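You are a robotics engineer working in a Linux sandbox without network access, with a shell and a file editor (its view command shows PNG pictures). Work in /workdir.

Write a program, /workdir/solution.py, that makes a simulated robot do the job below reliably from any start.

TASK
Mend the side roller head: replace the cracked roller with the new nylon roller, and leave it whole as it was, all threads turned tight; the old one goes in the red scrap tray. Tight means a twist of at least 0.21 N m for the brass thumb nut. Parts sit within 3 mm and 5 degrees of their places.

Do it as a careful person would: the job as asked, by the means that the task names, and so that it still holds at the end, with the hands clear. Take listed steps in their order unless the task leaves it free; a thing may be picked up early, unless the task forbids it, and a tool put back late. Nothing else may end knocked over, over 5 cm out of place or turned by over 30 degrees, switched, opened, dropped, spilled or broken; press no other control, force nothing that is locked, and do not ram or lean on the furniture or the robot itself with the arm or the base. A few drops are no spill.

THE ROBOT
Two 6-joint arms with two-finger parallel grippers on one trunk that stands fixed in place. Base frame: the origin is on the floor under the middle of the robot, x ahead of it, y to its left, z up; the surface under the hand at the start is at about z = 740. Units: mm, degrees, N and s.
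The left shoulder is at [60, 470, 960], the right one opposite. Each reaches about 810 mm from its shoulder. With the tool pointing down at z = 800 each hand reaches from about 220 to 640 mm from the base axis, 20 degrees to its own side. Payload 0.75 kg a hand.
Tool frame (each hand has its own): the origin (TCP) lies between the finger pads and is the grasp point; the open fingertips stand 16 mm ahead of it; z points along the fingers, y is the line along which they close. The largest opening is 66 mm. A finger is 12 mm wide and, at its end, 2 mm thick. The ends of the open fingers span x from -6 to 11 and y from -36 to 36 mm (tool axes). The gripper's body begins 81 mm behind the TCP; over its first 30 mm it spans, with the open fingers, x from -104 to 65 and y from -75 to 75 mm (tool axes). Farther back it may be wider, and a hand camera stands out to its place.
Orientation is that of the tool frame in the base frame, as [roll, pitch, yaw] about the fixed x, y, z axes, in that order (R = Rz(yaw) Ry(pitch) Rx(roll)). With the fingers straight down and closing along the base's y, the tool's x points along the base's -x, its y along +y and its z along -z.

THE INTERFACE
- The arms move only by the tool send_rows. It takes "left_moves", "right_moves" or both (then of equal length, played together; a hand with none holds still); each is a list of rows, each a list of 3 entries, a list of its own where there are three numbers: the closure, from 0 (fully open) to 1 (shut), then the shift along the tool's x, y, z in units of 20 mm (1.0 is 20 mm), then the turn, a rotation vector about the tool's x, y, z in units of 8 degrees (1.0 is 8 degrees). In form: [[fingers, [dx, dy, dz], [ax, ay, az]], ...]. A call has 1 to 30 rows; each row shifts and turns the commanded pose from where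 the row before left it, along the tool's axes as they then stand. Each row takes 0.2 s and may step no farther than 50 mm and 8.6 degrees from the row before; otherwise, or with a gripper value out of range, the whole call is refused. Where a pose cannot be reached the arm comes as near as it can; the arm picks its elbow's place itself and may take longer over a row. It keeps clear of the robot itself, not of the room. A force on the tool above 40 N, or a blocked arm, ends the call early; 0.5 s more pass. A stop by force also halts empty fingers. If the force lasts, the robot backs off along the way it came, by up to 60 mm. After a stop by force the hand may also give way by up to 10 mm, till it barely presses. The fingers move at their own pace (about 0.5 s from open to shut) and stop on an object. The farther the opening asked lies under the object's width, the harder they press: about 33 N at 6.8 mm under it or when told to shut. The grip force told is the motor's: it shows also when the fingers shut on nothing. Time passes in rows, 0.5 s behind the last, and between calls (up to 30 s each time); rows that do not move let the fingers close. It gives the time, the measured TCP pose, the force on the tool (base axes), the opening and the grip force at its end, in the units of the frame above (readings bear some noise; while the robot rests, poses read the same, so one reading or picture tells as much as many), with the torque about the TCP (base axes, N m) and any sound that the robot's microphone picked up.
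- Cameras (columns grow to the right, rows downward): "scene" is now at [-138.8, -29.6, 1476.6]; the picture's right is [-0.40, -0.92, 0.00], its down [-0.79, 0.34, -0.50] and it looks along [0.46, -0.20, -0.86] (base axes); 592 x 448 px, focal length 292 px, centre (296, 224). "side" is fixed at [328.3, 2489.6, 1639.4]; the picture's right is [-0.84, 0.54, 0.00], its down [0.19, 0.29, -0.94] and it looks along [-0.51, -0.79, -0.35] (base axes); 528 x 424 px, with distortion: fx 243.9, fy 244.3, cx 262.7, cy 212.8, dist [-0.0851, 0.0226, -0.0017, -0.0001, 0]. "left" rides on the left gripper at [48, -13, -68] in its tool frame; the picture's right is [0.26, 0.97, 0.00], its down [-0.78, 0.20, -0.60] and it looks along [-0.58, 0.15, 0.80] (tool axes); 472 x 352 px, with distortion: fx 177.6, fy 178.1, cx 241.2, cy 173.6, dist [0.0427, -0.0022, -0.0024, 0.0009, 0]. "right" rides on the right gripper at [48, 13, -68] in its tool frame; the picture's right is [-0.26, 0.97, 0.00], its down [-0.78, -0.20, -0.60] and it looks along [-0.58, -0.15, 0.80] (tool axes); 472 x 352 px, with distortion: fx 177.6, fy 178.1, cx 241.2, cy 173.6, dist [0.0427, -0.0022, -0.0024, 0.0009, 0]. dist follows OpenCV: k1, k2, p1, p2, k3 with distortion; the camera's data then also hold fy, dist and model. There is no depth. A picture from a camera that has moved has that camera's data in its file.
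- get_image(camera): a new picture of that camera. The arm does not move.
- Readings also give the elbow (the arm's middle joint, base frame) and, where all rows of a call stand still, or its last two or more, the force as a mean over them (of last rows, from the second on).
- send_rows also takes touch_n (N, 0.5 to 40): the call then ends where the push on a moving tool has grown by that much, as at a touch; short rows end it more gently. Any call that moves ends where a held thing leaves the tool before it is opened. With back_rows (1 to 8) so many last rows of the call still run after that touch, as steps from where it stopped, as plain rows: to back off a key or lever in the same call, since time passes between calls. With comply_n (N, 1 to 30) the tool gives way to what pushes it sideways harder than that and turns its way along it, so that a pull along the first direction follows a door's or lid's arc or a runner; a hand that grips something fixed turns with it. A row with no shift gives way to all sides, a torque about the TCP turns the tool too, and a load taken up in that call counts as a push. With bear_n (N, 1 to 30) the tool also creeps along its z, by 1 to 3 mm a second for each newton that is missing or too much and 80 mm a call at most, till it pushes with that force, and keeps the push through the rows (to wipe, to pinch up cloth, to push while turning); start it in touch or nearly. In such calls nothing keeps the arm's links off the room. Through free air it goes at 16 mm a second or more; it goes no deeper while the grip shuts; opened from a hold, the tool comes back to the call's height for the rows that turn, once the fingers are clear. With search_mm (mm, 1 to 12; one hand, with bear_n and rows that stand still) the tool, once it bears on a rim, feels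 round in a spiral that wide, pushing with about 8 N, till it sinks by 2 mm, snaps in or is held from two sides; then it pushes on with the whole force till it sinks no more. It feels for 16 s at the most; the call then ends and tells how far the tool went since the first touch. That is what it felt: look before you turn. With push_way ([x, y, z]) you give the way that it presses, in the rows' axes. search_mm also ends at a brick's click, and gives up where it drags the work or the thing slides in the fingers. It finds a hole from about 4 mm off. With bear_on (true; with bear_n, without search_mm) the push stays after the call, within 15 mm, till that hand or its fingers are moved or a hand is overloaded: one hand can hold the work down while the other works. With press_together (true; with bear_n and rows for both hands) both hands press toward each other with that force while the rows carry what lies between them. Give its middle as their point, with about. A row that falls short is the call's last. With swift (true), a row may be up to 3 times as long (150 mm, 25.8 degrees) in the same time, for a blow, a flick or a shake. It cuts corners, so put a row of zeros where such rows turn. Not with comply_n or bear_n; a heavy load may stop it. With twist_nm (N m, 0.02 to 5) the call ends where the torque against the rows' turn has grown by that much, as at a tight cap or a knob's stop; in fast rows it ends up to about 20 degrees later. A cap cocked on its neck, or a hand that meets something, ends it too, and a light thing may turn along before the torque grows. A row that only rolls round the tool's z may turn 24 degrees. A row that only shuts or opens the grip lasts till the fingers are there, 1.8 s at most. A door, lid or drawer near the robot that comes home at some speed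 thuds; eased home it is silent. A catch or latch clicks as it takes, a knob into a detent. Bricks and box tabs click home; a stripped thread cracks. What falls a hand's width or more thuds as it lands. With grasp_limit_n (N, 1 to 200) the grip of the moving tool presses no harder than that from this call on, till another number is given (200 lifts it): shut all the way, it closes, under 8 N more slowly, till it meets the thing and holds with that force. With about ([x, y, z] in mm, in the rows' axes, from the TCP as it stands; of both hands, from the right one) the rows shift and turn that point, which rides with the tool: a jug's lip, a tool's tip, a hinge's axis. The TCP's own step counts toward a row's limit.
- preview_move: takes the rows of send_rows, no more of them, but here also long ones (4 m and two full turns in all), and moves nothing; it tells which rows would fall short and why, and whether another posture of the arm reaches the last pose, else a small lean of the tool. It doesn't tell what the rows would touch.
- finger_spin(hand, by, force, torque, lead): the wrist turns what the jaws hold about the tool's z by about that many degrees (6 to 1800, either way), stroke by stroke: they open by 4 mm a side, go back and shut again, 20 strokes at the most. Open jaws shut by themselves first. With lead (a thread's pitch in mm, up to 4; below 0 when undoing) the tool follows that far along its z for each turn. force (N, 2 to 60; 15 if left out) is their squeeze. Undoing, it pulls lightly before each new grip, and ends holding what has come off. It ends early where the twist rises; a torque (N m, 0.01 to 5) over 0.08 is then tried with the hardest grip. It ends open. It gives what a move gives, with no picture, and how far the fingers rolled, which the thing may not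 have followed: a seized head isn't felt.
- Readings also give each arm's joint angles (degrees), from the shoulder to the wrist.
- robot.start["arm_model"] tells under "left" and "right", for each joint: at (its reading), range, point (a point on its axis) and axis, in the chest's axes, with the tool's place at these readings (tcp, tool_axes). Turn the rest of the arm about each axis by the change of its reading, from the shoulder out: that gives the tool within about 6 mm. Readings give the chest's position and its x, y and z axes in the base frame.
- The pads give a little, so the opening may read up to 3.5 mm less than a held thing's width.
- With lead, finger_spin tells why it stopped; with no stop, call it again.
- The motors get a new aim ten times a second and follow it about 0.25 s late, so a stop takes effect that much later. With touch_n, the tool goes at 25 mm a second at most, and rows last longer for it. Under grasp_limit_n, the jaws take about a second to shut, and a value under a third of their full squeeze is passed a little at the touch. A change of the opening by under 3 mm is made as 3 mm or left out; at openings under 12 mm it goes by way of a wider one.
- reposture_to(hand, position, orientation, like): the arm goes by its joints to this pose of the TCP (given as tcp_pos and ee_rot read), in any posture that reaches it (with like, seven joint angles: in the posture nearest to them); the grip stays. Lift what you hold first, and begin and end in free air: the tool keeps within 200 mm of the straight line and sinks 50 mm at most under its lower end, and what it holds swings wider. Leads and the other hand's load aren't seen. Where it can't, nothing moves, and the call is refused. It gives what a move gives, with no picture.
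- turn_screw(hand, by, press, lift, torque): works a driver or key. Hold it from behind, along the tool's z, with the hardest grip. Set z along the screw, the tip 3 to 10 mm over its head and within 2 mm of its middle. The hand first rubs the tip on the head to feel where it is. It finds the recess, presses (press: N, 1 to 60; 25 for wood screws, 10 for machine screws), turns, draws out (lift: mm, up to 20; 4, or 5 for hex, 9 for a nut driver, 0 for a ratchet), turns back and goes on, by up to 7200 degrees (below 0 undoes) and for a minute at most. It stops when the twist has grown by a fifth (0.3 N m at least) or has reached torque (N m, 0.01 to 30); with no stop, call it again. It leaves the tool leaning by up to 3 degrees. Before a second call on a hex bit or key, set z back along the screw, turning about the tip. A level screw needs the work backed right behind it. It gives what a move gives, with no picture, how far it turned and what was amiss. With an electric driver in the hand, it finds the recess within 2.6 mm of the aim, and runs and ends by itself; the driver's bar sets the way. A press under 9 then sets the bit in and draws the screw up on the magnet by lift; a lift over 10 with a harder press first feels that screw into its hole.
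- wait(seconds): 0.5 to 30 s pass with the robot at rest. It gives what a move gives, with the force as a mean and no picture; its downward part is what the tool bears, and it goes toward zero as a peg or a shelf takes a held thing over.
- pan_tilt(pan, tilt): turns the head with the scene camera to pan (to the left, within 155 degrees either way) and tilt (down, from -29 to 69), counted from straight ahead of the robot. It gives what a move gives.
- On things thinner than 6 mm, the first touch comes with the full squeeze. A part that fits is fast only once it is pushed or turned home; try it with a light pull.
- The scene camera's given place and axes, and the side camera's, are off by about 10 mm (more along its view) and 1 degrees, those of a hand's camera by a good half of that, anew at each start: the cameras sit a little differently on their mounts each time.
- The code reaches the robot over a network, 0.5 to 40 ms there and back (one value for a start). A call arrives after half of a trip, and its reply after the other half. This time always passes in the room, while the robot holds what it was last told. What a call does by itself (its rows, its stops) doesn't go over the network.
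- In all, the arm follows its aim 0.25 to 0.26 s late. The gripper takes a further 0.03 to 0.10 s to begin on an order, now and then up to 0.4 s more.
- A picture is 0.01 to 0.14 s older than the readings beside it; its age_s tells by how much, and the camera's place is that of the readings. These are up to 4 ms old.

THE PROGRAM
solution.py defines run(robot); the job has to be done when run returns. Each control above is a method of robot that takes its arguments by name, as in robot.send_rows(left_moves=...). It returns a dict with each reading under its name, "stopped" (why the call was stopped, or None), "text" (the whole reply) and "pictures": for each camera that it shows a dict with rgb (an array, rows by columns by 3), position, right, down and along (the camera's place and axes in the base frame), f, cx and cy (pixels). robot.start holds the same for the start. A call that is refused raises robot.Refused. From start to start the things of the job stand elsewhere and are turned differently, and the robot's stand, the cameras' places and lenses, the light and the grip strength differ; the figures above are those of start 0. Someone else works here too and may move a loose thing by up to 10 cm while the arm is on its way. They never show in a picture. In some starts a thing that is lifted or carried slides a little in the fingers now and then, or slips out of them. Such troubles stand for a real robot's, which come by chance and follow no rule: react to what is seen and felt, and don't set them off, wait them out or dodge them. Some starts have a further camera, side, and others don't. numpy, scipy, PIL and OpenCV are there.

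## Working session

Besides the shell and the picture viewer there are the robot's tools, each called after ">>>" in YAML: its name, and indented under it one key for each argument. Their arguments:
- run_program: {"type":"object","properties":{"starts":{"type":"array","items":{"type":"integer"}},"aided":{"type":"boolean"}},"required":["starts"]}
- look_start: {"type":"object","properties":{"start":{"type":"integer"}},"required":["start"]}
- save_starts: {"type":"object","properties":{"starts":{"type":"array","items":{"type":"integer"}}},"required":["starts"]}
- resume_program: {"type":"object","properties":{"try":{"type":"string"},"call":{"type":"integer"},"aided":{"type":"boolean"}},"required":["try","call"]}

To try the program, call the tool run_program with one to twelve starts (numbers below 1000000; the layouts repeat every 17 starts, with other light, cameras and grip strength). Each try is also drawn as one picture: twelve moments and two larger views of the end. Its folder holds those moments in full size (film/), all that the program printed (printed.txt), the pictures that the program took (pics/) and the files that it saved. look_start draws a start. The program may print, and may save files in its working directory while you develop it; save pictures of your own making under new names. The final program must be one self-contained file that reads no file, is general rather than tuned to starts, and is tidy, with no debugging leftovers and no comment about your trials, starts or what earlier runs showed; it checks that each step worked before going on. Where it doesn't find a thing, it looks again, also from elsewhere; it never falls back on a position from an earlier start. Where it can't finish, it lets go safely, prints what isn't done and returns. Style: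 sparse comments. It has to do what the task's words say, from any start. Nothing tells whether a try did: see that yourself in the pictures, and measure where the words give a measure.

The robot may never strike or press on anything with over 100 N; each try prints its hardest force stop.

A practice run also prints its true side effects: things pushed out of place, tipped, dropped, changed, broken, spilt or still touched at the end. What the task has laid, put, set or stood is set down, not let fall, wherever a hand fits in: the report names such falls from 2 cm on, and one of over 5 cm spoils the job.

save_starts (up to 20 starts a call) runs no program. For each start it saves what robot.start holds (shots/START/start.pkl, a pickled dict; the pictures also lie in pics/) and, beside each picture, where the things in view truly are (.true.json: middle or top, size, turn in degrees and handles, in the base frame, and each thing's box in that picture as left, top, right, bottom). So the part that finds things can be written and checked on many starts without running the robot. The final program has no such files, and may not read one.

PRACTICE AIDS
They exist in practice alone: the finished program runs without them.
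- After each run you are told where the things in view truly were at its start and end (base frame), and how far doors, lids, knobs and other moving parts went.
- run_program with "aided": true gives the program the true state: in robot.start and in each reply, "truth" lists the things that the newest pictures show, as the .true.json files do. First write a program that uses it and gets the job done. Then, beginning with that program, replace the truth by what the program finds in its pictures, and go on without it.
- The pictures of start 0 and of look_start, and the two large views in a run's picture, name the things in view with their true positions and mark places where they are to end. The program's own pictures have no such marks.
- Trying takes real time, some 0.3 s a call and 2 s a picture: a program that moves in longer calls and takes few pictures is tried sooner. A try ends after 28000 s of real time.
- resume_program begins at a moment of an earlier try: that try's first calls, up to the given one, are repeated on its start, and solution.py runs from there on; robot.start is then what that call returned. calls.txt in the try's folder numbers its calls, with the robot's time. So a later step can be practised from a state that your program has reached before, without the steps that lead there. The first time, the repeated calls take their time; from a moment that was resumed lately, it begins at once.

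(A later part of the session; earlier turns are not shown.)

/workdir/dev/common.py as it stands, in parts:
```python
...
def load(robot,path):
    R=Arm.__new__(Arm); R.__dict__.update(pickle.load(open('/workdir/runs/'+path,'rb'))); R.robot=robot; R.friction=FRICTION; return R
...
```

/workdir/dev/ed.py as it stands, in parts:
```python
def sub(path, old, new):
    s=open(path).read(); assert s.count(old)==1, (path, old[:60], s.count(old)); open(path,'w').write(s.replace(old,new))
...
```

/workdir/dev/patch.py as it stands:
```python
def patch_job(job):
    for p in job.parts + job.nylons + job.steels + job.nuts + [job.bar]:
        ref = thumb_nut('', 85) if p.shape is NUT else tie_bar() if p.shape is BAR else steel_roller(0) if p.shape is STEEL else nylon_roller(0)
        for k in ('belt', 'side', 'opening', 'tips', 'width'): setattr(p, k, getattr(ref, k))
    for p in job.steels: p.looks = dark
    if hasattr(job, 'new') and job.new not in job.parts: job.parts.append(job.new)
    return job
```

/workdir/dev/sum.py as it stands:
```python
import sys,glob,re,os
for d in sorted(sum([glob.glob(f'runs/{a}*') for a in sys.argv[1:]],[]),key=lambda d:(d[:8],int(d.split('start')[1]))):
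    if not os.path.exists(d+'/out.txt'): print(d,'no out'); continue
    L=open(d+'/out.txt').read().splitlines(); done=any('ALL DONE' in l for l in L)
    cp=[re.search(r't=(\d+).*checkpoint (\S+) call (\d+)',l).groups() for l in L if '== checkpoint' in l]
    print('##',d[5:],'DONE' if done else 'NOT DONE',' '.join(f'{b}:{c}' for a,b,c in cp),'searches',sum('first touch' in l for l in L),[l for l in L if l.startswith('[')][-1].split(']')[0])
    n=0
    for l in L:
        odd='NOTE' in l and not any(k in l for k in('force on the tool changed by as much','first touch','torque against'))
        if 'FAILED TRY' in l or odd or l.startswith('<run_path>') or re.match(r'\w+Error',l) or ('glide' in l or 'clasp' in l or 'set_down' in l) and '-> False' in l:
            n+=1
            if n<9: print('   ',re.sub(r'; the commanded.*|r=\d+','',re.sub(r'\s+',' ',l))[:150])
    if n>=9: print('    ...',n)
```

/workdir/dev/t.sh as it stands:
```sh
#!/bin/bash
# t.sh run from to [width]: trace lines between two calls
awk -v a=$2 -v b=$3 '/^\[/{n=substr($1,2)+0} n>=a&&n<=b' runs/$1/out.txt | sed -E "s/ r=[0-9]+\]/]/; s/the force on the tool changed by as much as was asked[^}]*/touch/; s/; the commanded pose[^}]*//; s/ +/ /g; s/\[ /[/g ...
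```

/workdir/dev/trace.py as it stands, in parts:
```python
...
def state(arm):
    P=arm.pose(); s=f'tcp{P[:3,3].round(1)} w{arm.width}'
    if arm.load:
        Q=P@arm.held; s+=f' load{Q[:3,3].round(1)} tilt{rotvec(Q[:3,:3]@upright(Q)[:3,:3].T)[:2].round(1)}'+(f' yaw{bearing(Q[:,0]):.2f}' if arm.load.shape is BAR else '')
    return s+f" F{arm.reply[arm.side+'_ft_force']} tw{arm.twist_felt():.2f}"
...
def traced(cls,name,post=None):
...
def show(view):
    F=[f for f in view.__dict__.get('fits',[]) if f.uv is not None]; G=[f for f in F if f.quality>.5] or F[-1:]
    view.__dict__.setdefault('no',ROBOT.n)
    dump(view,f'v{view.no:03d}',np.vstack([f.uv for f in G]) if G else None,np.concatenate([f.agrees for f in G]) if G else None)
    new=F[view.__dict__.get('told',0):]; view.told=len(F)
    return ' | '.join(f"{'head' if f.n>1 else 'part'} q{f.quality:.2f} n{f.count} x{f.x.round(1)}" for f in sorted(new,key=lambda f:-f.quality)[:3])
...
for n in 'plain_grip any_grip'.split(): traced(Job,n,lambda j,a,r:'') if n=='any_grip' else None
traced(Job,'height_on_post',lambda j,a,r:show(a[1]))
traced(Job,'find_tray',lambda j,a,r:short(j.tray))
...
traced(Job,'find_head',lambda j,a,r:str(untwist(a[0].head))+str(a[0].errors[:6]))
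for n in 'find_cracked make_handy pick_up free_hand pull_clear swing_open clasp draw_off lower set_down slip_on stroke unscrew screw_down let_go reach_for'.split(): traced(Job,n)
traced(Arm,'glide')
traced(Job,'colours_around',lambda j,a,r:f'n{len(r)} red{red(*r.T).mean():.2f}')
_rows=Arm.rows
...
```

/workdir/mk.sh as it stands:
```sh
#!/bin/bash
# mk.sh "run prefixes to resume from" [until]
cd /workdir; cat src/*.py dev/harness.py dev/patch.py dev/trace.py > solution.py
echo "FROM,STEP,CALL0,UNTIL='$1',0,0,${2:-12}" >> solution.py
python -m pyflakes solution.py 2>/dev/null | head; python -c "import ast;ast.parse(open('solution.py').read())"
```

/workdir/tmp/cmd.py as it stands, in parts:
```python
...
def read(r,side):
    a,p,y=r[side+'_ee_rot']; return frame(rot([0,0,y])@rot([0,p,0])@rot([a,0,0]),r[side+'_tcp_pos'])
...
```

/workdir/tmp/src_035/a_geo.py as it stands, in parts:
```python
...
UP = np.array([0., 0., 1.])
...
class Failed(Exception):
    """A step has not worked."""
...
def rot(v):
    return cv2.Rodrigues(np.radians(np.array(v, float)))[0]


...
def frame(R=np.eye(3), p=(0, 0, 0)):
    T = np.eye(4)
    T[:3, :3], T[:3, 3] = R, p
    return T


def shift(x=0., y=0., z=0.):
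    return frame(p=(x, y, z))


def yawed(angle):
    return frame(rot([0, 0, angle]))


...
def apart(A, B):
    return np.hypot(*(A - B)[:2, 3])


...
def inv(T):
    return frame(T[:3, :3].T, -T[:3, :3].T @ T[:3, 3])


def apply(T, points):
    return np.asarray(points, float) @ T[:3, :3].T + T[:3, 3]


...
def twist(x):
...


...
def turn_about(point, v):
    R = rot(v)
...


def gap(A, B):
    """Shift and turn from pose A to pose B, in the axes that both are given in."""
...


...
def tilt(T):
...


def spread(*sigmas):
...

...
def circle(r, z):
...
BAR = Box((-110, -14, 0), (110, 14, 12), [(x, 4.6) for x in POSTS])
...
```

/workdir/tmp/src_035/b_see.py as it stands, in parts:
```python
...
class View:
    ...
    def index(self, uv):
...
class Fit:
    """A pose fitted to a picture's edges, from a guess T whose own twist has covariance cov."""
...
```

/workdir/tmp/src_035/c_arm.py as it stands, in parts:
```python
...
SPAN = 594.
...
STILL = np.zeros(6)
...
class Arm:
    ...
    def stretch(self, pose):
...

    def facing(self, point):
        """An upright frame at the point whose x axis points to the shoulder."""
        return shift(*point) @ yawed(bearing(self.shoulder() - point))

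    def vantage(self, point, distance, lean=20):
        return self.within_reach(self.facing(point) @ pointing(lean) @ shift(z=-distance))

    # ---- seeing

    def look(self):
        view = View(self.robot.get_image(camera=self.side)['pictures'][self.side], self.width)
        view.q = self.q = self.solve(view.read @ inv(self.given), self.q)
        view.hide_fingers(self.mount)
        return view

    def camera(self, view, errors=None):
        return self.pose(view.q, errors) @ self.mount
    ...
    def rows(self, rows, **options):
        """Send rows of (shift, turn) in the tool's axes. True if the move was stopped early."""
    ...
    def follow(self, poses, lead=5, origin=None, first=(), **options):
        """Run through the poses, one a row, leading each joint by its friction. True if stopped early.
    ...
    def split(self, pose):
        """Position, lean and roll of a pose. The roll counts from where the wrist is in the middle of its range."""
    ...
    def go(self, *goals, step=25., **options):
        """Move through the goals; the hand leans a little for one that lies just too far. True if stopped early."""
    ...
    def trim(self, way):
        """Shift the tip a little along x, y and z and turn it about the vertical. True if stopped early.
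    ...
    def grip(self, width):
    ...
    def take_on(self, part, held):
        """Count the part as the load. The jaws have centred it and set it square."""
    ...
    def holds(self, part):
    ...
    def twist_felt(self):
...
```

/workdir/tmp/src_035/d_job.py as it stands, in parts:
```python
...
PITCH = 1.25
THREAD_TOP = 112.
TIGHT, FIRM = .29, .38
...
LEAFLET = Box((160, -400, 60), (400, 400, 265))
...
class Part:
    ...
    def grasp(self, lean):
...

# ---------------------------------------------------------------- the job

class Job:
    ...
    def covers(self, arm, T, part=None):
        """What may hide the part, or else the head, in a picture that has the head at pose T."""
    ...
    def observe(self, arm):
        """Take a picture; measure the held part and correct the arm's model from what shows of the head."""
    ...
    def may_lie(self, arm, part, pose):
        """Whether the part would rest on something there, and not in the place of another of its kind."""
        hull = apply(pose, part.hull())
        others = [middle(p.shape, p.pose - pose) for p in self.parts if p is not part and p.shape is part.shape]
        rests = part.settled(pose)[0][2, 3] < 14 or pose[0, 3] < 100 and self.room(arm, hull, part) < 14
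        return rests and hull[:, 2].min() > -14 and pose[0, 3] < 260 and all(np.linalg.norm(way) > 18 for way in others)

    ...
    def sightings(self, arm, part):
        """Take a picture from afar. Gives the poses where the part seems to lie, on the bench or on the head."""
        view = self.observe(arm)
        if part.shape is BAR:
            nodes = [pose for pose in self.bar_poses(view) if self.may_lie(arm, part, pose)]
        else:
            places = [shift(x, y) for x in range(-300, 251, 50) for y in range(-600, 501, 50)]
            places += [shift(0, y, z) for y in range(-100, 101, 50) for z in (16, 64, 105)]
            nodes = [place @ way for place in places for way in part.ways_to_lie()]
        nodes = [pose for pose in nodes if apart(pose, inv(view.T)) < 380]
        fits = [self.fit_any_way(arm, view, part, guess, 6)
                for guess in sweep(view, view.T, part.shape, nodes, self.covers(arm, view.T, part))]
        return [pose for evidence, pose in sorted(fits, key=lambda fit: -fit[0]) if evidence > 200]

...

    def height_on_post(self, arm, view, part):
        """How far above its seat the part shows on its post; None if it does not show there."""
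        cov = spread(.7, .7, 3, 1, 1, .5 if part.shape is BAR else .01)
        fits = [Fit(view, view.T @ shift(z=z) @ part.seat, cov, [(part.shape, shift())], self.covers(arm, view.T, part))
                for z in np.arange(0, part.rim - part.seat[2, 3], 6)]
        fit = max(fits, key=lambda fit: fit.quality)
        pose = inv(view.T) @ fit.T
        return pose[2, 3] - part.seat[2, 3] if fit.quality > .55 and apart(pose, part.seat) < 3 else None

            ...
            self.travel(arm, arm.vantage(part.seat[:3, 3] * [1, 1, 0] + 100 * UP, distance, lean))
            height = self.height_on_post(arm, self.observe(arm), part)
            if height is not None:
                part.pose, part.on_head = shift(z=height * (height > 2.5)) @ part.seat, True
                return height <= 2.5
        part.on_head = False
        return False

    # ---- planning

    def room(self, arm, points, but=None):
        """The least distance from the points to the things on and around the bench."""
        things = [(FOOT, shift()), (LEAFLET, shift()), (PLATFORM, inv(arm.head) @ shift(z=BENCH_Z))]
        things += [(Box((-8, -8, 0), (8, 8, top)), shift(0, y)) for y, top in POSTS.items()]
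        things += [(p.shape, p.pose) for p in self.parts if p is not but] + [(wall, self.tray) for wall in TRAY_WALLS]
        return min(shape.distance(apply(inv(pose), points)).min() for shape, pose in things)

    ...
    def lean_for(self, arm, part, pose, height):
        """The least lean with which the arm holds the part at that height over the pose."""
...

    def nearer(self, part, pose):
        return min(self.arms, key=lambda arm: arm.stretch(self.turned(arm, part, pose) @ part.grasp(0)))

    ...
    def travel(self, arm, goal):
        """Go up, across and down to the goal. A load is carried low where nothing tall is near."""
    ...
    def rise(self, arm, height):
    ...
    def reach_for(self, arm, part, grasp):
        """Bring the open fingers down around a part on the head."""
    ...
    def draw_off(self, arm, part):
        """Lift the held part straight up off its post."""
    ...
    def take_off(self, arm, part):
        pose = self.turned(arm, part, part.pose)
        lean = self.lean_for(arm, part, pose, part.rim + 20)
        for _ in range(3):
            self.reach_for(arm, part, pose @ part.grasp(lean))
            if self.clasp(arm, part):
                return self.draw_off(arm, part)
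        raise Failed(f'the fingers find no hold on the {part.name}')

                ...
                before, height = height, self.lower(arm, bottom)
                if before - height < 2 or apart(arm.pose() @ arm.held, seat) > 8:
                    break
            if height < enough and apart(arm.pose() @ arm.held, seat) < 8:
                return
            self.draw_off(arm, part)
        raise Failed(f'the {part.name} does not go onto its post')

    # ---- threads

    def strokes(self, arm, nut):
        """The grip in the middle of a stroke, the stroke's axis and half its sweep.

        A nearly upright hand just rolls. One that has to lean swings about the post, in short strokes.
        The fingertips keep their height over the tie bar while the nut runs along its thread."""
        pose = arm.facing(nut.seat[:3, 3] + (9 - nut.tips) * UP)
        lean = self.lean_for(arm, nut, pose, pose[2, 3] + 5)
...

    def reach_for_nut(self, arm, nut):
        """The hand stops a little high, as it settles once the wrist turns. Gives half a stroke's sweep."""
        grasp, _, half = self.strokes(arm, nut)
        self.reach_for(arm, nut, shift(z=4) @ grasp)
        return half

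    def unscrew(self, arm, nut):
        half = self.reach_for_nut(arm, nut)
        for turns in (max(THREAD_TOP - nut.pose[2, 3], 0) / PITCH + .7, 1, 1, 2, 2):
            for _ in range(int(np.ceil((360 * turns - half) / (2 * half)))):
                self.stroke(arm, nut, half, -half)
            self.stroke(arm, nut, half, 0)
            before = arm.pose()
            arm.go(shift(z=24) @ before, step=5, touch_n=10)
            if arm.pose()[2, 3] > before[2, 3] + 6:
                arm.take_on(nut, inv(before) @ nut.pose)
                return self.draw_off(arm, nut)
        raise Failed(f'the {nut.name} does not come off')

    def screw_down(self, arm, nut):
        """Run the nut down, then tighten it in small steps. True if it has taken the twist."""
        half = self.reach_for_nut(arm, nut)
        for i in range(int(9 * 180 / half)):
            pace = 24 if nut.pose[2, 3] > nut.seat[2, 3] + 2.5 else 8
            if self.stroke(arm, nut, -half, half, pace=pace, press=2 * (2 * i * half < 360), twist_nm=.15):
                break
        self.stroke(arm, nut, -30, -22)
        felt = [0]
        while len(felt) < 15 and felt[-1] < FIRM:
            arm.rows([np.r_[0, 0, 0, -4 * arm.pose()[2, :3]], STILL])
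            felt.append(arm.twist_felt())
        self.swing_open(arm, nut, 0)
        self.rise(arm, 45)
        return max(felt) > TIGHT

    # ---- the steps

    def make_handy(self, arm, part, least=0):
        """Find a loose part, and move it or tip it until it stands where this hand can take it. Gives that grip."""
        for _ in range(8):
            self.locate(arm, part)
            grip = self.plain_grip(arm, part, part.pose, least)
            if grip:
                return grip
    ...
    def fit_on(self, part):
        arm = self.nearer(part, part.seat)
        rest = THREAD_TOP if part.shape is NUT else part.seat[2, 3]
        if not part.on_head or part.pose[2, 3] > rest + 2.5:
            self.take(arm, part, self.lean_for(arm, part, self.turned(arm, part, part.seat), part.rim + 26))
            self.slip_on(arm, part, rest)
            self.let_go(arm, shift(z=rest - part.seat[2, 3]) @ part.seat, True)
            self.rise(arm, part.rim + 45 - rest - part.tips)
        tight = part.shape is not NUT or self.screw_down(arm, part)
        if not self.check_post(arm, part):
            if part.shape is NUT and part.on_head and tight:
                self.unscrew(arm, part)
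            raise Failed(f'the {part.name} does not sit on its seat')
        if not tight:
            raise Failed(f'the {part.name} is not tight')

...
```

```bash
cd /workdir && dev/t.sh 035_start14 40 75 260; python dev/sum.py 035
```

```text
[40 t=88] observe L -> view part q0.97 n118 x[-0. -0.1 -0. -0.1 -0. 0.] | head q0.64 n502 x[-0.3 -0. -0.3 -0. 0. -0.1]
[42 t=91] NOTE {'stopped in row 7 (left hand)': "touch} 
[42 t=91] lower L [-125. 140. 0.] 4 -> 2.06 tcp[-123.7 136.1 45.6] w39.6 load[-123.6 136.7 2.1] tilt[-0.4 -0.3] F[-0.4, -0.3, 0.4] tw-0.01
[43 t=92] let_go L [-123.6 136.7 2.1] -> None tcp[-124.5 137.4 46.] w65.7 F[-0.2, -0.5, -0.7] tw-0.03
[44 t=94] set_down L [-125. 140. 0.] -> True tcp[-126.1 140.1 84.5] w65.7 F[1.4, 0.0, -2.0] tw-0.03
[47 t=103] observe R -> view head q0.72 n212 x[0.4 0.1 -1. -0. 0. 0.]
[47 t=103] spot R new nylon roller [-123.6 136.7 2.1] fit_any_way -> True [-123.4 136.4 0.2] tilt0 TRUE [-122. 140. 20.]t0 part q0.96 n173 x[0. -0.5 -1.8 -0.9 -1.7 0.] | part q0.95 n173 x[-0.1 -0.6 -1.8 -1.1 -1.2 0.] | part q0.39 n168 x[-1.3 -0.2 -3.2 0. 0.7 0
[47 t=103] make_handy R new nylon roller -> (0 2 0) tcp[-135.9 108.9 96.7] w66.0 F[0.4, 0.5, 1.4] tw-0.03
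[47 t=103] ===== checkpoint 2 call 47
[47 t=103] ===== take off the left thumb nut
[51 t=114] observe L -> view head q0.82 n599 x[0.5 -1.5 1.2 -0.2 0.1 0.]
[53 t=115] observe L -> view head q0.89 n489 x[0.4 -0.9 0.4 -0.1 0.1 0.1]
[58 t=120] glide [-0.7 85.8 133.9] -> True tcp[-0.8 85.1 133.7] w49.7 F[0.2, -0.1, 0.3] tw-0.01
[58 t=120] reach_for L left thumb nut [-0.7 85.8 133.9] -> None tcp[-0.8 85.1 133.7] w49.7 F[0.2, -0.1, 0.3] tw-0.01
[58 t=120] swing_open L left thumb nut 160 RAISED Failed the left arm does not reach [1. 86. 142.]
[58 t=120] stroke L left thumb nut 160 -160 RAISED Failed the left arm does not reach [1. 86. 142.]
[58 t=120] unscrew L left thumb nut RAISED Failed the left arm does not reach [1. 86. 142.]
[58 t=120] FAILED TRY: the left arm does not reach [1. 86. 142.]
[58 t=120] ===== checkpoint 2_58 call 58
[62 t=125] free_hand -> None
[64 t=127] observe L -> view head q0.77 n1005 x[0.9 1. -0.1 0. -0.1 0.1]
[64 t=127] height_on_post L view left thumb nut -> 0.14 part q0.84 n99 x[0. 0.1 0.1 0. 0.2 -0.] | part q0.31 n99 x[-0. 0. -0.2 0. 0. -0.] | part q0.27 n99 x[0. -0. 1.1 0. 0.1 -0.]
[67 t=130] observe L -> view head q0.84 n698 x[-0. -0.2 0.2 -0.1 0.1 0.1]
[69 t=131] observe L -> view head q0.86 n639 x[-0.1 0.1 -0.3 -0. 0. 0.]
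[74 t=136] glide [-1.2 86.3 133.8] -> True tcp[-1.2 86.6 133.8] w49.7 F[1.1, -1.7, 1.0] tw0.01
[74 t=136] reach_for L left thumb nut [-1.2 86.3 133.8] -> None tcp[-1.2 86.6 133.8] w49.7 F[1.1, -1.7, 1.0] tw0.01
## 035_start1 DONE 0:0 1:22 2:47 3:87 4:125 5:144 6:164 7:186 7_197:197 8:234 9:259 10:283 11:364 12:425 searches 2 [430 t=837 r=796
    [197 t=380 ] NOTE {'stopped in row 1 (right hand)': 'the held thing left the tool
    [197 t=380 ] FAILED TRY: a part has slipped out of the right hand
## 035_start2 DONE 0:0 1:27 2:34 3:109 3_139:139 3_157:157 4:192 5:213 6:233 7:255 8:286 9:310 10:335 11:401 12:511 searches 2 [516 t=1015 r=894
    [139 t=358 ] NOTE {'stopped in row 6 (right hand)': 'the held thing left the tool
    [139 t=358 ] FAILED TRY: a part has slipped out of the right hand
    [157 t=380 ] NOTE {'stopped in row 7 (right hand)': 'the held thing left the tool
    [157 t=380 ] FAILED TRY: a part has slipped out of the right hand
## 035_start3 NOT DONE 0:0 1:22 2:29 3:71 4:109 5:130 5_145:145 5_179:179 5_185:185 5_191:191 5_197:197 5_229:229 searches 0 [229 t=591 r=723
    [145 t=291 ] NOTE {'stopped in row 1 (right hand)': 'the held thing left the tool
    [145 t=291 ] FAILED TRY: a part has slipped out of the right hand
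    [179 t=433 ] FAILED TRY: the steel roller lies where no hand can take it
    [185 t=439 ] FAILED TRY: the steel roller lies where no hand can take it
    [191 t=446 ] FAILED TRY: the steel roller lies where no hand can take it
    [197 t=452 ] FAILED TRY: the steel roller lies where no hand can take it
    [229 t=591 ] FAILED TRY: the steel roller lies where no hand can take it
    <run_path>.Failed: the steel roller lies where no hand can take it
## 035_start5 DONE 0:0 1:22 2:29 3:66 4:103 5:123 6:144 7:165 8:190 9:215 9_233:233 10:263 11:328 12:392 searches 1 [397 t=709 r=629
    [233 t=418 ] NOTE {'stopped in row 4 (right hand)': 'the held thing left the tool
    [233 t=418 ] FAILED TRY: a part has slipped out of the right hand
## 035_start7 DONE 0:0 1:22 2:29 3:107 4:148 5:169 6:190 7:212 8:244 9:272 10:298 11:364 12:475 searches 1 [480 t=1010 r=964
## 035_start10 DONE 0:0 1:22 2:47 3:90 4:128 5:149 6:169 7:191 8:217 9:243 10:267 11:332 12:406 searches 1 [411 t=752 r=670
## 035_start12 DONE 0:0 1:22 2:29 2_60:60 2_87:87 3:93 4:130 5:150 6:170 7:192 8:217 9:241 10:264 11:332 12:412 searches 3 [417 t=767 r=679
    [60 t=146 ] NOTE {'stopped in row 7 (left hand)': 'the held thing left the tool
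    [60 t=146 ] FAILED TRY: a part has slipped out of the left hand
    [87 t=184 ] NOTE {'stopped in row 3 (left hand)': 'the held thing left the tool
    [87 t=184 ] FAILED TRY: a part has slipped out of the left hand
## 035_start14 DONE 0:0 1:22 2:47 2_58:58 3:139 4:177 5:209 6:229 7:251 8:276 9:305 10:331 11:395 11_407:407 12:512 searches 4 [517 t=1048 r=944
    [58 t=120 ] FAILED TRY: the left arm does not reach [ 1. 86. 142.]
    [189 t=433 ] clasp R tie bar -> False tcp[ -1.3 -1.9 105.2] w48.4 F[2.7, 2.5, -0.2] tw-0.02
    [407 t=794 ] NOTE {'heard': 'thud', 'stopped in row 9 (left hand)': 'the held thing left the tool
    [407 t=794 ] FAILED TRY: a part has slipped out of the left hand
## 035_start16 DONE 0:0 1:22 2:47 3:125 4:163 5:184 6:204 7:226 8:253 9:279 10:302 11:365 12:461 searches 2 [466 t=986 r=880
## 035_start19 DONE 0:0 1:22 2:29 3:107 4:145 5:165 6:184 7:206 8:234 9:259 10:285 11:350 12:454 searches 2 [459 t=962 r=848
## 035_start21 DONE 0:0 1:22 2:45 3:86 3_116:116 4:148 5:168 6:189 7:211 8:239 9:264 10:288 11:351 12:416 searches 1 [421 t=741 r=669
    [116 t=265 ] NOTE {'stopped in row 7 (right hand)': 'the held thing left the tool
    [116 t=265 ] FAILED TRY: a part has slipped out of the right hand
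## 035_start22 DONE 0:0 1:22 2:29 3:66 3_97:97 4:140 5:160 6:181 7:202 8:234 9:274 10:300 11:364 12:427 searches 2 [432 t=819 r=784
    [97 t=221 ] NOTE {'heard': 'thud', 'stopped in row 6 (right hand)': 'the held thing left the tool
    [97 t=221 ] FAILED TRY: a part has slipped out of the right hand
```

```bash
cd /workdir && cat dev/vs.py; python dev/vs.py 035_start3 "[151,153,155,161,171,179]" 3 1.2; python - <<'E'
import pickle,numpy as np
L=pickle.load(open('runs/035_start3/log.pkl','rb'))
for n in range(143,152):
    name,k,r=L[n]
    print(n,name,r['right_tcp_pos'],r['right_ee_rot'],r['right_width'],r['right_ft_force'],r.get('heard'))
    t=r.get('truth')
    if t:
        t=t if isinstance(t,list) else t['things']
        for a in t:
            if 'steel' in a['name']: print('   ',a)
E
```

```text
import sys,glob,cv2,numpy as np
run=sys.argv[1]; fs=sorted(glob.glob(f'runs/{run}/v*.jpg'))
sel=eval(sys.argv[2]) if len(sys.argv)>2 and sys.argv[2] else None
if sel is not None: fs=[f for f in fs if int(f[-7:-4]) in sel]
cols=int(sys.argv[3]) if len(sys.argv)>3 else 3; sc=float(sys.argv[4]) if len(sys.argv)>4 else .6
ims=[]
for f in fs:
    im=cv2.resize(cv2.imread(f),None,fx=sc,fy=sc,interpolation=cv2.INTER_AREA); cv2.putText(im,f[-7:-4],(4,16),0,.55,(0,255,255),2); ims.append(im)
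while len(ims)%cols: ims.append(ims[0]*0)
cv2.imwrite('tmp/sheet.png',np.vstack([np.hstack(ims[i:i+cols]) for i in range(0,len(ims),cols)]))
143 send_rows [452.0, -72.6, 827.2] [180.0, -0.5, -137.1] 44.2 [-0.4, -0.3, 6.7] None
    {'name': 'steel roller', 'centre': [450.0, 15.0, 818.0], 'size': [46.0, 46.0, 28.0], 'yaw': -90.0, 'tilt': 0, 'foot_top_z': [804.0, 832.0]}
    {'name': 'steel roller', 'centre': [450.0, -70.0, 818.0], 'size': [46.0, 46.0, 28.0], 'yaw': -90.0, 'tilt': 0, 'foot_top_z': [804.0, 832.0]}
    {'name': 'steel roller', 'centre': [450.0, -155.0, 818.0], 'size': [46.0, 46.0, 28.0], 'yaw': -90.0, 'tilt': 0, 'foot_top_z': [804.0, 832.0]}
144 send_rows [448.9, -75.4, 867.9] [-179.8, -2.0, -137.0] 45.0 [2.4, 1.2, -2.3] None
    {'name': 'steel roller', 'centre': [450.0, 15.0, 818.0], 'size': [46.0, 46.0, 28.0], 'yaw': -90.0, 'tilt': 0, 'foot_top_z': [804.0, 832.0]}
    {'name': 'steel roller', 'centre': [447.0, -74.0, 843.0], 'size': [46.0, 46.0, 28.0], 'yaw': -87.0, 'tilt': 20, 'foot_top_z': [819.0, 867.0]}
    {'name': 'steel roller', 'centre': [450.0, -155.0, 818.0], 'size': [46.0, 46.0, 28.0], 'yaw': -90.0, 'tilt': 0, 'foot_top_z': [804.0, 832.0]}
145 send_rows [449.6, -71.6, 879.8] [-179.6, -0.9, -136.8] 0.0 [0.1, 0.7, -1.5] None
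    {'name': 'steel roller', 'centre': [450.0, 15.0, 818.0], 'size': [46.0, 46.0, 28.0], 'yaw': -90.0, 'tilt': 0, 'foot_top_z': [804.0, 832.0]}
    {'name': 'steel roller', 'centre': [447.0, -69.0, 841.0], 'size': [46.0, 46.0, 28.0], 'yaw': -89.0, 'tilt': 16, 'foot_top_z': [820.0, 862.0]}
    {'name': 'steel roller', 'centre': [450.0, -155.0, 818.0], 'size': [46.0, 46.0, 28.0], 'yaw': -90.0, 'tilt': 0, 'foot_top_z': [804.0, 832.0]}
146 send_rows [450.0, -71.9, 879.8] [-179.7, -0.8, -136.9] 0.0 [2.6, 2.3, 0.5] None
    {'name': 'steel roller', 'centre': [450.0, 15.0, 818.0], 'size': [46.0, 46.0, 28.0], 'yaw': -90.0, 'tilt': 0, 'foot_top_z': [804.0, 832.0]}
    {'name': 'steel roller', 'centre': [447.0, -69.0, 841.0], 'size': [46.0, 46.0, 28.0], 'yaw': -89.0, 'tilt': 16, 'foot_top_z': [820.0, 862.0]}
    {'name': 'steel roller', 'centre': [450.0, -155.0, 818.0], 'size': [46.0, 46.0, 28.0], 'yaw': -90.0, 'tilt': 0, 'foot_top_z': [804.0, 832.0]}
147 send_rows [449.9, -71.7, 879.7] [-179.7, -0.8, -136.9] 10.0 [3.0, 2.5, -0.9] None
    {'name': 'steel roller', 'centre': [450.0, 15.0, 818.0], 'size': [46.0, 46.0, 28.0], 'yaw': -90.0, 'tilt': 0, 'foot_top_z': [804.0, 832.0]}
    {'name': 'steel roller', 'centre': [447.0, -69.0, 841.0], 'size': [46.0, 46.0, 28.0], 'yaw': -89.0, 'tilt': 16, 'foot_top_z': [820.0, 862.0]}
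    {'name': 'steel roller', 'centre': [450.0, -155.0, 818.0], 'size': [46.0, 46.0, 28.0], 'yaw': -90.0, 'tilt': 0, 'foot_top_z': [804.0, 832.0]}
148 send_rows [449.5, -72.9, 891.7] [-179.5, -1.5, -136.9] 10.0 [-0.2, 0.1, -1.7] None
    {'name': 'steel roller', 'centre': [450.0, 15.0, 818.0], 'size': [46.0, 46.0, 28.0], 'yaw': -90.0, 'tilt': 0, 'foot_top_z': [804.0, 832.0]}
    {'name': 'steel roller', 'centre': [447.0, -69.0, 841.0], 'size': [46.0, 46.0, 28.0], 'yaw': -89.0, 'tilt': 16, 'foot_top_z': [820.0, 862.0]}
    {'name': 'steel roller', 'centre': [450.0, -155.0, 818.0], 'size': [46.0, 46.0, 28.0], 'yaw': -90.0, 'tilt': 0, 'foot_top_z': [804.0, 832.0]}
149 send_rows [450.1, -72.1, 896.7] [-179.5, -1.3, -136.6] 66.0 [-1.5, -0.6, -1.8] None
    {'name': 'steel roller', 'centre': [450.0, 15.0, 818.0], 'size': [46.0, 46.0, 28.0], 'yaw': -90.0, 'tilt': 0, 'foot_top_z': [804.0, 832.0]}
    {'name': 'steel roller', 'centre': [447.0, -69.0, 841.0], 'size': [46.0, 46.0, 28.0], 'yaw': -89.0, 'tilt': 16, 'foot_top_z': [820.0, 862.0]}
    {'name': 'steel roller', 'centre': [450.0, -155.0, 818.0], 'size': [46.0, 46.0, 28.0], 'yaw': -90.0, 'tilt': 0, 'foot_top_z': [804.0, 832.0]}
150 send_rows [406.9, -117.3, 926.5] [178.4, 34.7, -137.8] 66.0 [3.3, 2.7, -0.9] None
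    {'name': 'steel roller', 'centre': [450.0, 15.0, 818.0], 'size': [46.0, 46.0, 28.0], 'yaw': -90.0, 'tilt': 0, 'foot_top_z': [804.0, 832.0]}
    {'name': 'steel roller', 'centre': [447.0, -69.0, 841.0], 'size': [46.0, 46.0, 28.0], 'yaw': -89.0, 'tilt': 16, 'foot_top_z': [820.0, 862.0]}
    {'name': 'steel roller', 'centre': [450.0, -155.0, 818.0], 'size': [46.0, 46.0, 28.0], 'yaw': -90.0, 'tilt': 0, 'foot_top_z': [804.0, 832.0]}Traceback (most recent call last):
  File "<stdin>", line 5, in <module>
KeyError: 'right_tcp_pos'
```

View /workdir/tmp/sheet.png

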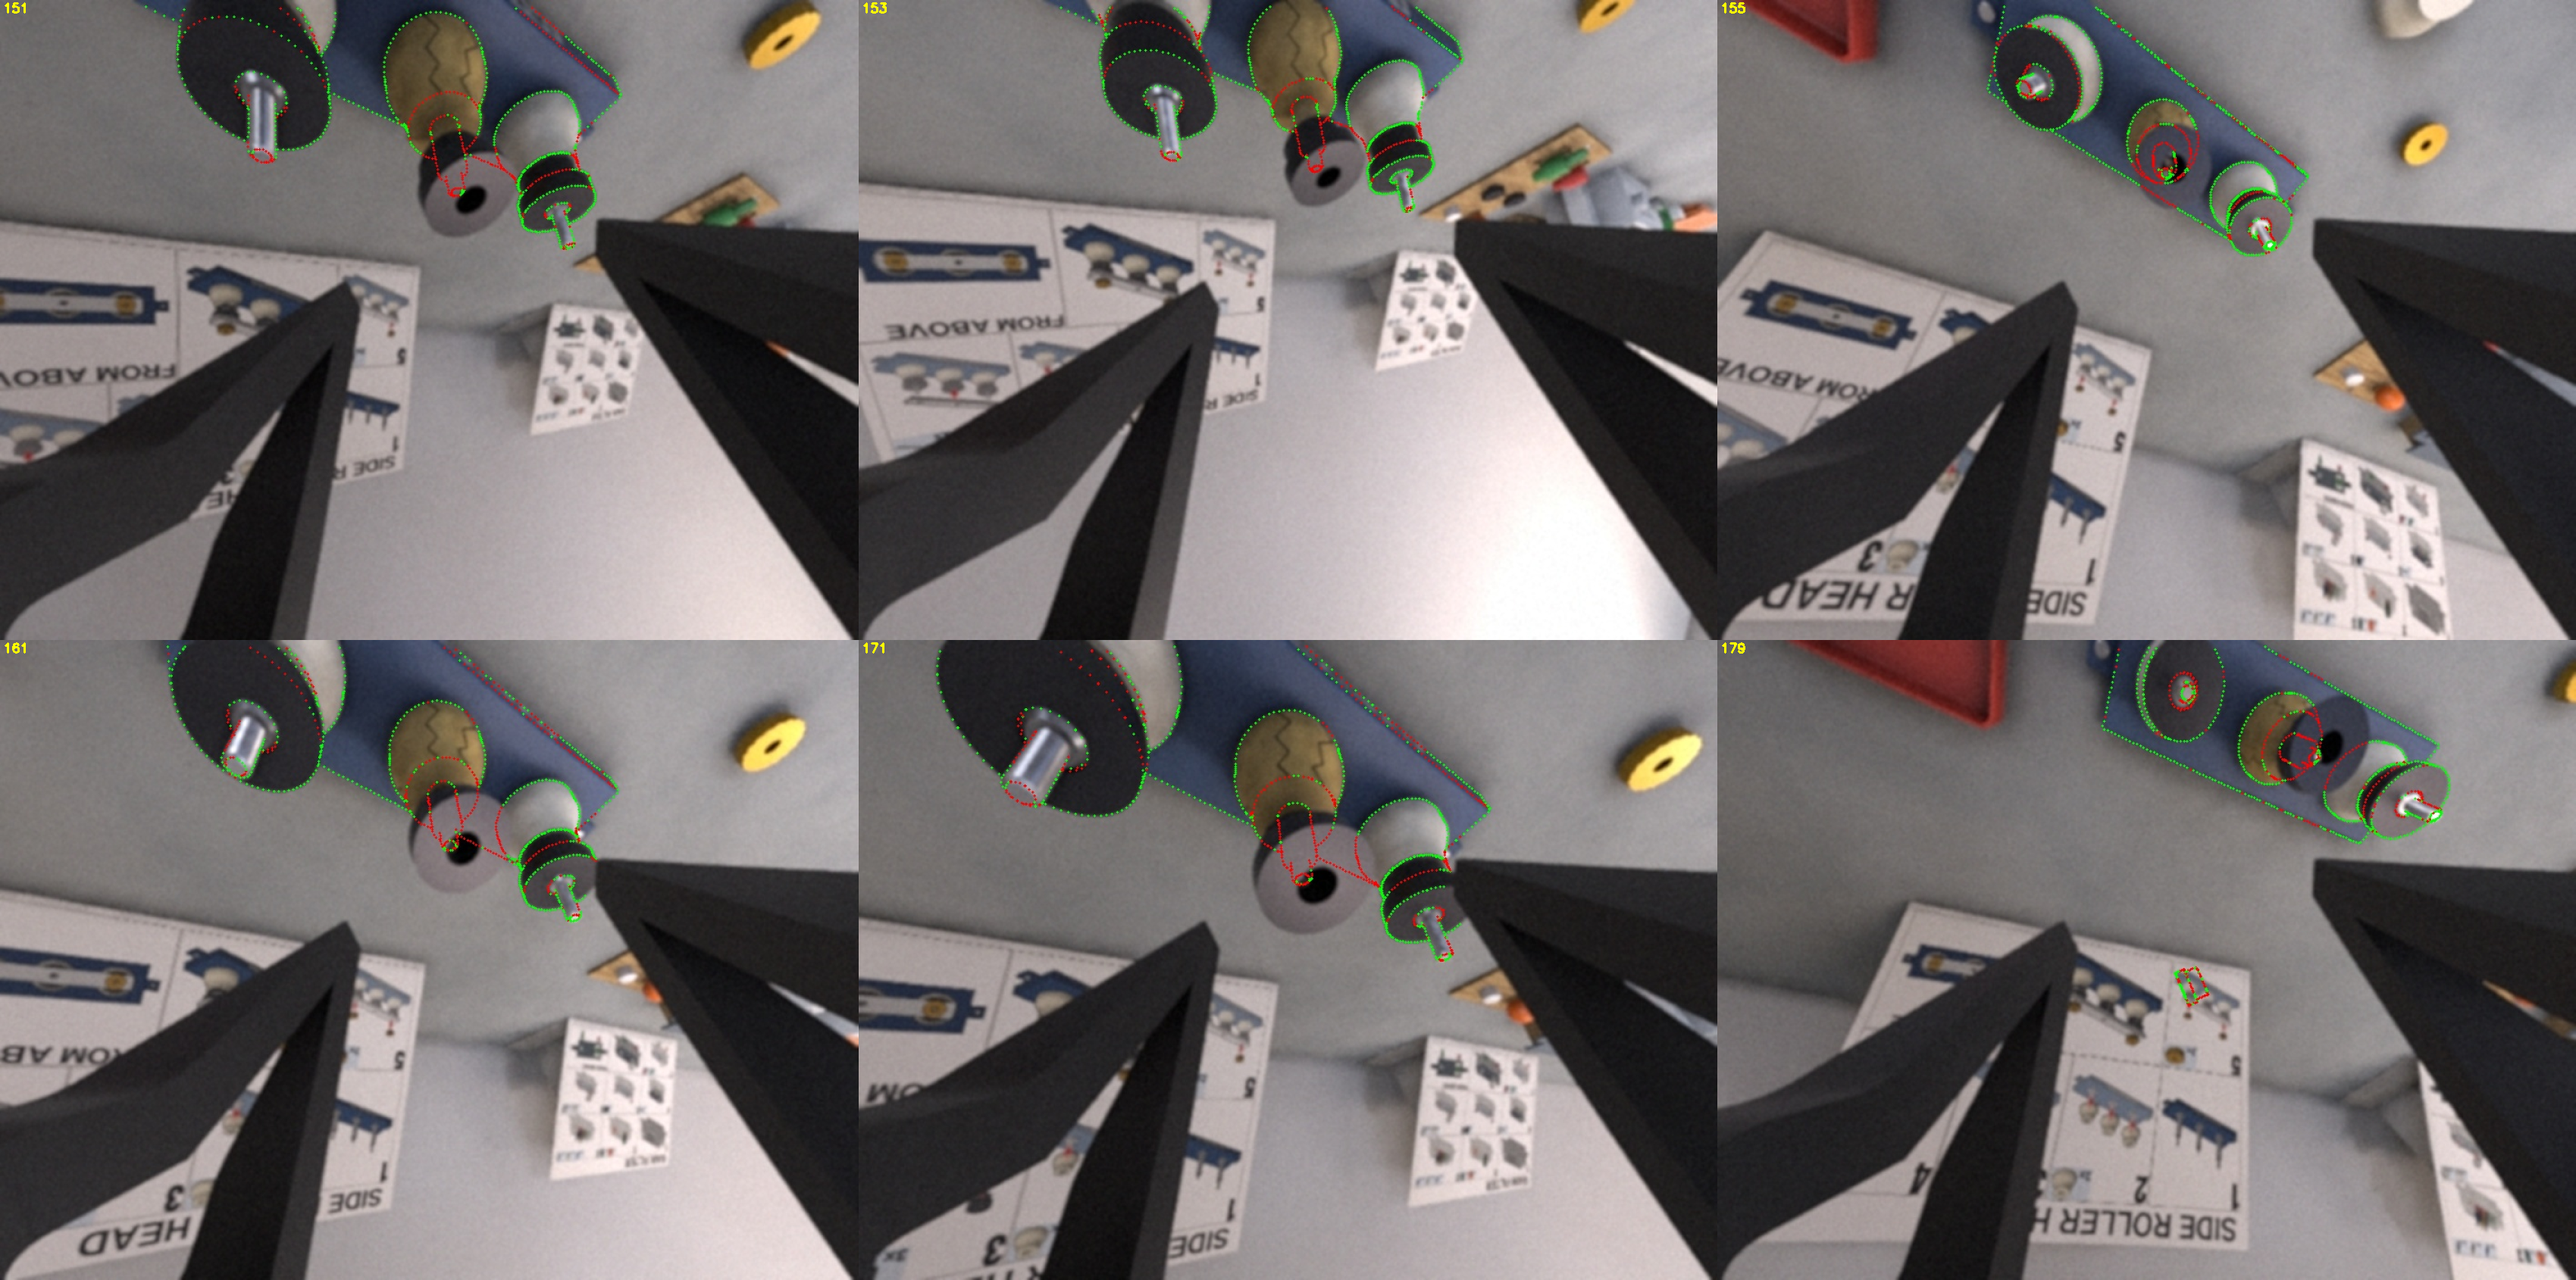

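```bash
cd /workdir && cat dev/ed.py && cat > tmp/e36.py <<'E'
exec(open('/workdir/dev/ed.py').read())
s=open(J).read()
a=s.index("    def height_on_post"); b=s.index("    # ---- planning")
s=s[:a]+'''    def pose_on_post(self, arm, view, part):
        """The part's pose if it shows on its post, straight or cocked; else None."""
        straight = [shift(z=z) @ part.seat for z in np.arange(0, part.rim - part.seat[2, 3], 6)]
        cocked = [pose @ frame(rot(v)) for pose in straight[-4:] for v in 15 * circle(1, 0)[0][::4]]
        for guesses, play, lean in ((straight, .7, 1), (cocked * (part.shape is not BAR), 2, 6)):
            cov = spread(play, play, 3, lean, lean, .5 if part.shape is BAR else .01)
            fits = [Fit(view, view.T @ guess, cov, [(part.shape, shift())], self.covers(arm, view.T, part))
                    for guess in guesses]
            for fit in sorted(fits, key=lambda fit: -fit.quality)[:1]:
                if fit.quality > .55 and apart(inv(view.T) @ fit.T, part.seat) < 2 + 2 * play:
                    return inv(view.T) @ fit.T

    def check_post(self, arm, part):
        """Look whether the part is on its post. True if it sits right down on its seat."""
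        for distance, lean in ((110, 35), (150, 45)):
            self.travel(arm, arm.vantage(part.seat[:3, 3] * [1, 1, 0] + 100 * UP, distance, lean))
            pose = self.pose_on_post(arm, self.observe(arm), part)
            if pose is not None:
                seated = pose[2, 3] < part.seat[2, 3] + 2.5 and tilt(pose) < 5
                part.pose, part.on_head = part.seat if seated else pose, True
                return seated
        part.on_head = False
        return False

'''+s[b:]
open(J,'w').write(s)
E
python tmp/e36.py; grep -n "strokes\|stroke_pose\|lean_for" src/*.py
```

```text
def sub(path, old, new):
    s=open(path).read(); assert s.count(old)==1, (path, old[:60], s.count(old)); open(path,'w').write(s.replace(old,new))
def between(path, a, b, new):
    s=open(path).read(); i=s.index(a); j=s.index(b,i); open(path,'w').write(s[:i]+new+s[j:])
G='/workdir/src/a_geo.py'; S='/workdir/src/b_see.py'; A='/workdir/src/c_arm.py'; J='/workdir/src/d_job.py'; T='/workdir/dev/trace.py'
src/d_job.py:364:    def lean_for(self, arm, part, pose, height):
src/d_job.py:420:            return all(self.lean_for(user, part, self.turned(user, part, pose), 100) <= 5
src/d_job.py:505:        lean = self.lean_for(arm, part, pose, part.rim + 20)
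src/d_job.py:606:    def strokes(self, arm, nut):
src/d_job.py:609:        A nearly upright hand just rolls. One that has to lean swings about the post, in short strokes.
src/d_job.py:612:        lean = self.lean_for(arm, nut, pose, pose[2, 3] + 5)
src/d_job.py:616:        return pose @ nut.grasp(self.lean_for(arm, nut, pose @ yawed(45), pose[2, 3] + 5)), -UP, 45
src/d_job.py:618:    def stroke_pose(self, arm, nut, angle):
src/d_job.py:619:        grasp, axis, _ = self.strokes(arm, nut)
src/d_job.py:623:        grasp, axis, _ = self.strokes(arm, nut)
src/d_job.py:628:        if self.strokes(arm, nut)[2] > 90:
src/d_job.py:631:        poses = [shift(z=arch * np.sin(np.pi * t ** .7) - press * t) @ self.stroke_pose(arm, nut, start + (end - start) * t)
src/d_job.py:644:            miss = arm.miss(self.stroke_pose(arm, nut, angle)) * [1, 1, 1, 0]
src/d_job.py:664:        grasp, _, half = self.strokes(arm, nut)
src/d_job.py:745:            self.take(arm, part, self.lean_for(arm, part, self.turned(arm, part, part.seat), part.rim + 26))
```

```bash
cd /workdir && cat > tmp/e37.py <<'E'
exec(open('/workdir/dev/ed.py').read())
import re
s=open(J).read()
a=s.index("    # ---- threads"); b=s.index("    # ---- the steps")
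s=s[:a]+'''    def reach_for_nut(self, arm, nut):
        """The hand stops a little high, as it settles once the wrist turns."""
        strokes = Strokes(arm, nut)
        self.reach_for(arm, nut, shift(z=4) @ strokes.grasp)
        return strokes

    def unscrew(self, arm, nut):
        strokes = self.reach_for_nut(arm, nut)
        for turns in (max(THREAD_TOP - nut.pose[2, 3], 0) / PITCH + .7, 1, 1, 2, 2):
            strokes.undo(turns)
            before = arm.pose()
            arm.go(shift(z=24) @ before, step=5, touch_n=10)
            if arm.pose()[2, 3] > before[2, 3] + 6:
                arm.take_on(nut, inv(before) @ nut.pose)
                return self.draw_off(arm, nut)
        raise Failed(f'the {nut.name} does not come off')

    def screw_down(self, arm, nut):
        """True if the nut has taken the twist."""
        strokes = self.reach_for_nut(arm, nut)
        strokes.run_down()
        felt = strokes.tighten()
        self.rise(arm, 45)
        return felt > TIGHT

'''+s[b:]
s=s.replace('''# ---------------------------------------------------------------- the job
''','''class Strokes:
    """Turns a nut stroke by stroke, with the fingertips at a steady height over the tie bar.

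    A nearly upright hand just rolls. One that has to lean swings about the post, in short strokes.
    Angles count clockwise from the middle of a stroke."""

    def __init__(self, arm, nut):
        self.arm, self.nut = arm, nut
        pose = arm.facing(nut.seat[:3, 3] + (9 - nut.tips) * UP)
        lean = arm.lean_for(nut, pose, pose[2, 3] + 5)
        self.rolls = lean <= 6
        self.grasp = pose @ nut.grasp(lean if self.rolls else arm.lean_for(nut, pose @ yawed(45), pose[2, 3] + 5))
        self.axis, self.half = (self.grasp[:3, 2], 160) if self.rolls else (-UP, 45)

    def pose(self, angle):
        return turn_about(apply(self.grasp, [0, 0, 10]), self.axis * angle) @ self.grasp

    def angle(self):
        return gap(self.grasp, self.arm.pose())[3:] @ self.axis

    def swing(self, start, end, pace=24, press=0., arch=0., **options):
        """Set the fingers, then turn the hand between two angles. True if stopped early."""
        if self.rolls:
            n = int(abs(end - start) / pace) + 1
            return self.arm.rows([STILL] + [np.array([0, 0, press, 0, 0, end - start]) / n] * n, **options)
        poses = [shift(z=arch * np.sin(np.pi * t ** .7) - press * t) @ self.pose(start + (end - start) * t)
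                 for t in np.linspace(0, 1, int(abs(end - start) / 7.5) + 2)]
        return self.arm.follow(poses[1:], origin=poses[0], first=[STILL], **options)

    def swing_open(self, angle):
        """A leaning hand sags as the arm draws in, so it goes back in an arch."""
        self.arm.closure, start = 1 - 42 / 66, self.angle()
        if self.swing(start, angle, arch=abs(angle - start) / 13, twist_nm=.2):
            raise Failed(f'the fingers have caught on something beside the {self.nut.name}')
        self.centre(angle)

    def centre(self, angle):
        for allowed in (2, 4, 4):
            miss = self.arm.miss(self.pose(angle)) * [1, 1, 1, 0]
            if np.linalg.norm(miss) > allowed:
                self.arm.trim(.6 * miss)

    def stroke(self, start, end, **options):
        """Go back to the start with open fingers and turn the nut to the end. True if stopped early."""
        arm, nut = self.arm, self.nut
        self.swing_open(start)
        arm.closure = 1 - 18 / 66
        if self.swing(start, end, **options):
            arm.grip(42)
            self.centre(self.angle())
            return True
        if not arm.holds(nut):
            raise Failed(f'the fingers find no hold on the {nut.name}')
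        height = np.clip(nut.pose[2, 3] + (start - end) / 360 * PITCH, nut.seat[2, 3], THREAD_TOP)
        nut.pose = shift(z=height - nut.seat[2, 3]) @ nut.seat
        return False

    def undo(self, turns):
        """Ends in the middle of a stroke, with the nut gripped."""
        for _ in range(int(np.ceil((360 * turns - self.half) / (2 * self.half)))):
            self.stroke(self.half, -self.half)
        self.stroke(self.half, 0)

    def run_down(self):
        """Turn the nut until it binds: the first turn with a light push, the last ones slowly."""
        for turned in range(0, 9 * 360, 2 * self.half):
            pace = 24 if self.nut.pose[2, 3] > self.nut.seat[2, 3] + 2.5 else 8
            if self.stroke(-self.half, self.half, pace=pace, press=2 * (turned < 360), twist_nm=.15):
                return

    def tighten(self):
        """Turn on in small steps until the nut is firm, and let go. Gives the twist that it has taken."""
        self.stroke(-30, -22)
        felt = [0]
        while len(felt) < 15 and felt[-1] < FIRM:
            self.arm.rows([np.r_[0, 0, 0, -4 * self.arm.pose()[2, :3]], STILL])
            felt.append(self.arm.twist_felt())
        self.swing_open(0)
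        return max(felt)


# ---------------------------------------------------------------- the job
''')
a=s.index("    def lean_for"); b=s.index("    def nearer")
s=s[:a]+s[b:]
s=s.replace("self.lean_for(user, part","user.lean_for(part").replace("self.lean_for(arm, part","arm.lean_for(part")
open(J,'w').write(s)
sub(A,'''    # ---- seeing
''','''    def lean_for(self, part, pose, height):
        """The least lean with which the arm holds the part at that height over the pose."""
        above = shift(z=height - pose[2, 3]) @ pose
        return next((lean for lean in range(46) if self.stretch(above @ part.grasp(lean)) <= SPAN), 90)

    # ---- seeing
''')
sub(J,'''        pose = self.turned(arm, part, part.pose)
        lean = arm''','''        band = shift(z=part.tips + 10)
        pose = self.turned(arm, part, part.pose @ band) @ inv(band)
        lean = arm''')
sub(J,"part.pose[2, 3] > rest + 2.5:","part.pose[2, 3] > rest + 2.5 or tilt(part.pose) > 5:")
sub(J,"pose[0, 3] < 260 and","pose[0, 3] < LEAFLET.lo[0] and")
sub(J,"for x in range(-300, 251, 50)","for x in range(-300, 151, 50)")
sub(T,"traced(Job,'height_on_post',lambda j,a,r:show(a[1]))","traced(Job,'pose_on_post',lambda j,a,r:('' if r is None else f'tilt{tilt(r):.1f} ')+show(a[1]))")
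sub(T,"pull_clear swing_open clasp draw_off lower set_down slip_on stroke unscrew","pull_clear clasp draw_off lower set_down slip_on unscrew")
sub(T,"traced(Arm,'glide')","traced(Arm,'glide')\nfor n in 'stroke tighten'.split(): traced(Strokes,n,lambda s,a,r:state(s.arm))")
E
python tmp/e37.py && ./mk.sh "035" 6; python - <<'E'
import re,glob
for d in sorted(glob.glob('/workdir/runs/035_*')):
    import pickle,numpy as np
    L=pickle.load(open(d+'/log.pkl','rb'))
    out=[]
    cur=[]
    for name,k,r in L:
        for s in('left','right'):
            m=k.get(s+'_moves')
            if m and len(m)==2 and abs(np.linalg.norm(m[0][2])-.5)<1e-3 and np.linalg.norm(m[0][1])==0: cur.append(r[s+'_moment'][2]); break
        else:
            if cur: out.append(cur); cur=[]
    t=[r['truth'] for n,k,r in L if r.get('truth')][-1]
    t=t if isinstance(t,list) else t['things']
    print(d[-8:],out,[(a['tilt'],a['centre'][2]) for a in t if 'brass' in a['name']])
E
```

```text
5_start1 [[0.43], [0.43]] [(0, 853.0), (0, 853.0)]
_start10 [[0.32, 0.33, 0.42], [0.41]] [(0, 853.0), (0, 853.0)]
_start12 [[0.37, 0.36, 0.29, 0.23, 0.1, 0.24, 0.41], [0.3, 0.4]] [(0, 853.0), (0, 853.0)]
_start14 [[0.41], [0.43]] [(0, 853.0), (0, 853.0)]
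_start16 [[0.46], [0.48]] [(0, 853.0), (0, 853.0)]
_start19 [[0.18, 0.15, 0.19, 0.44], [0.35, 0.45]] [(0, 853.0), (0, 853.0)]
5_start2 [[0.27, 0.3, 0.35, 0.44], [0.42, 0.39, 0.29, 0.19, 0.17, 0.12, 0.35, 0.44]] [(0, 853.0), (0, 853.0)]
_start21 [[0.47], [0.27, 0.34, 0.41]] [(0, 853.0), (0, 853.0)]
_start22 [[0.37, 0.47], [0.34, 0.47]] [(0, 853.0), (0, 853.0)]
5_start3 [] [(0, 748.0)]
5_start5 [[0.46], [0.48]] [(0, 853.0), (0, 853.0)]
5_start7 [[0.29, 0.39], [0.1, 0.28, 0.35, 0.45]] [(0, 853.0), (0, 853.0)]
```

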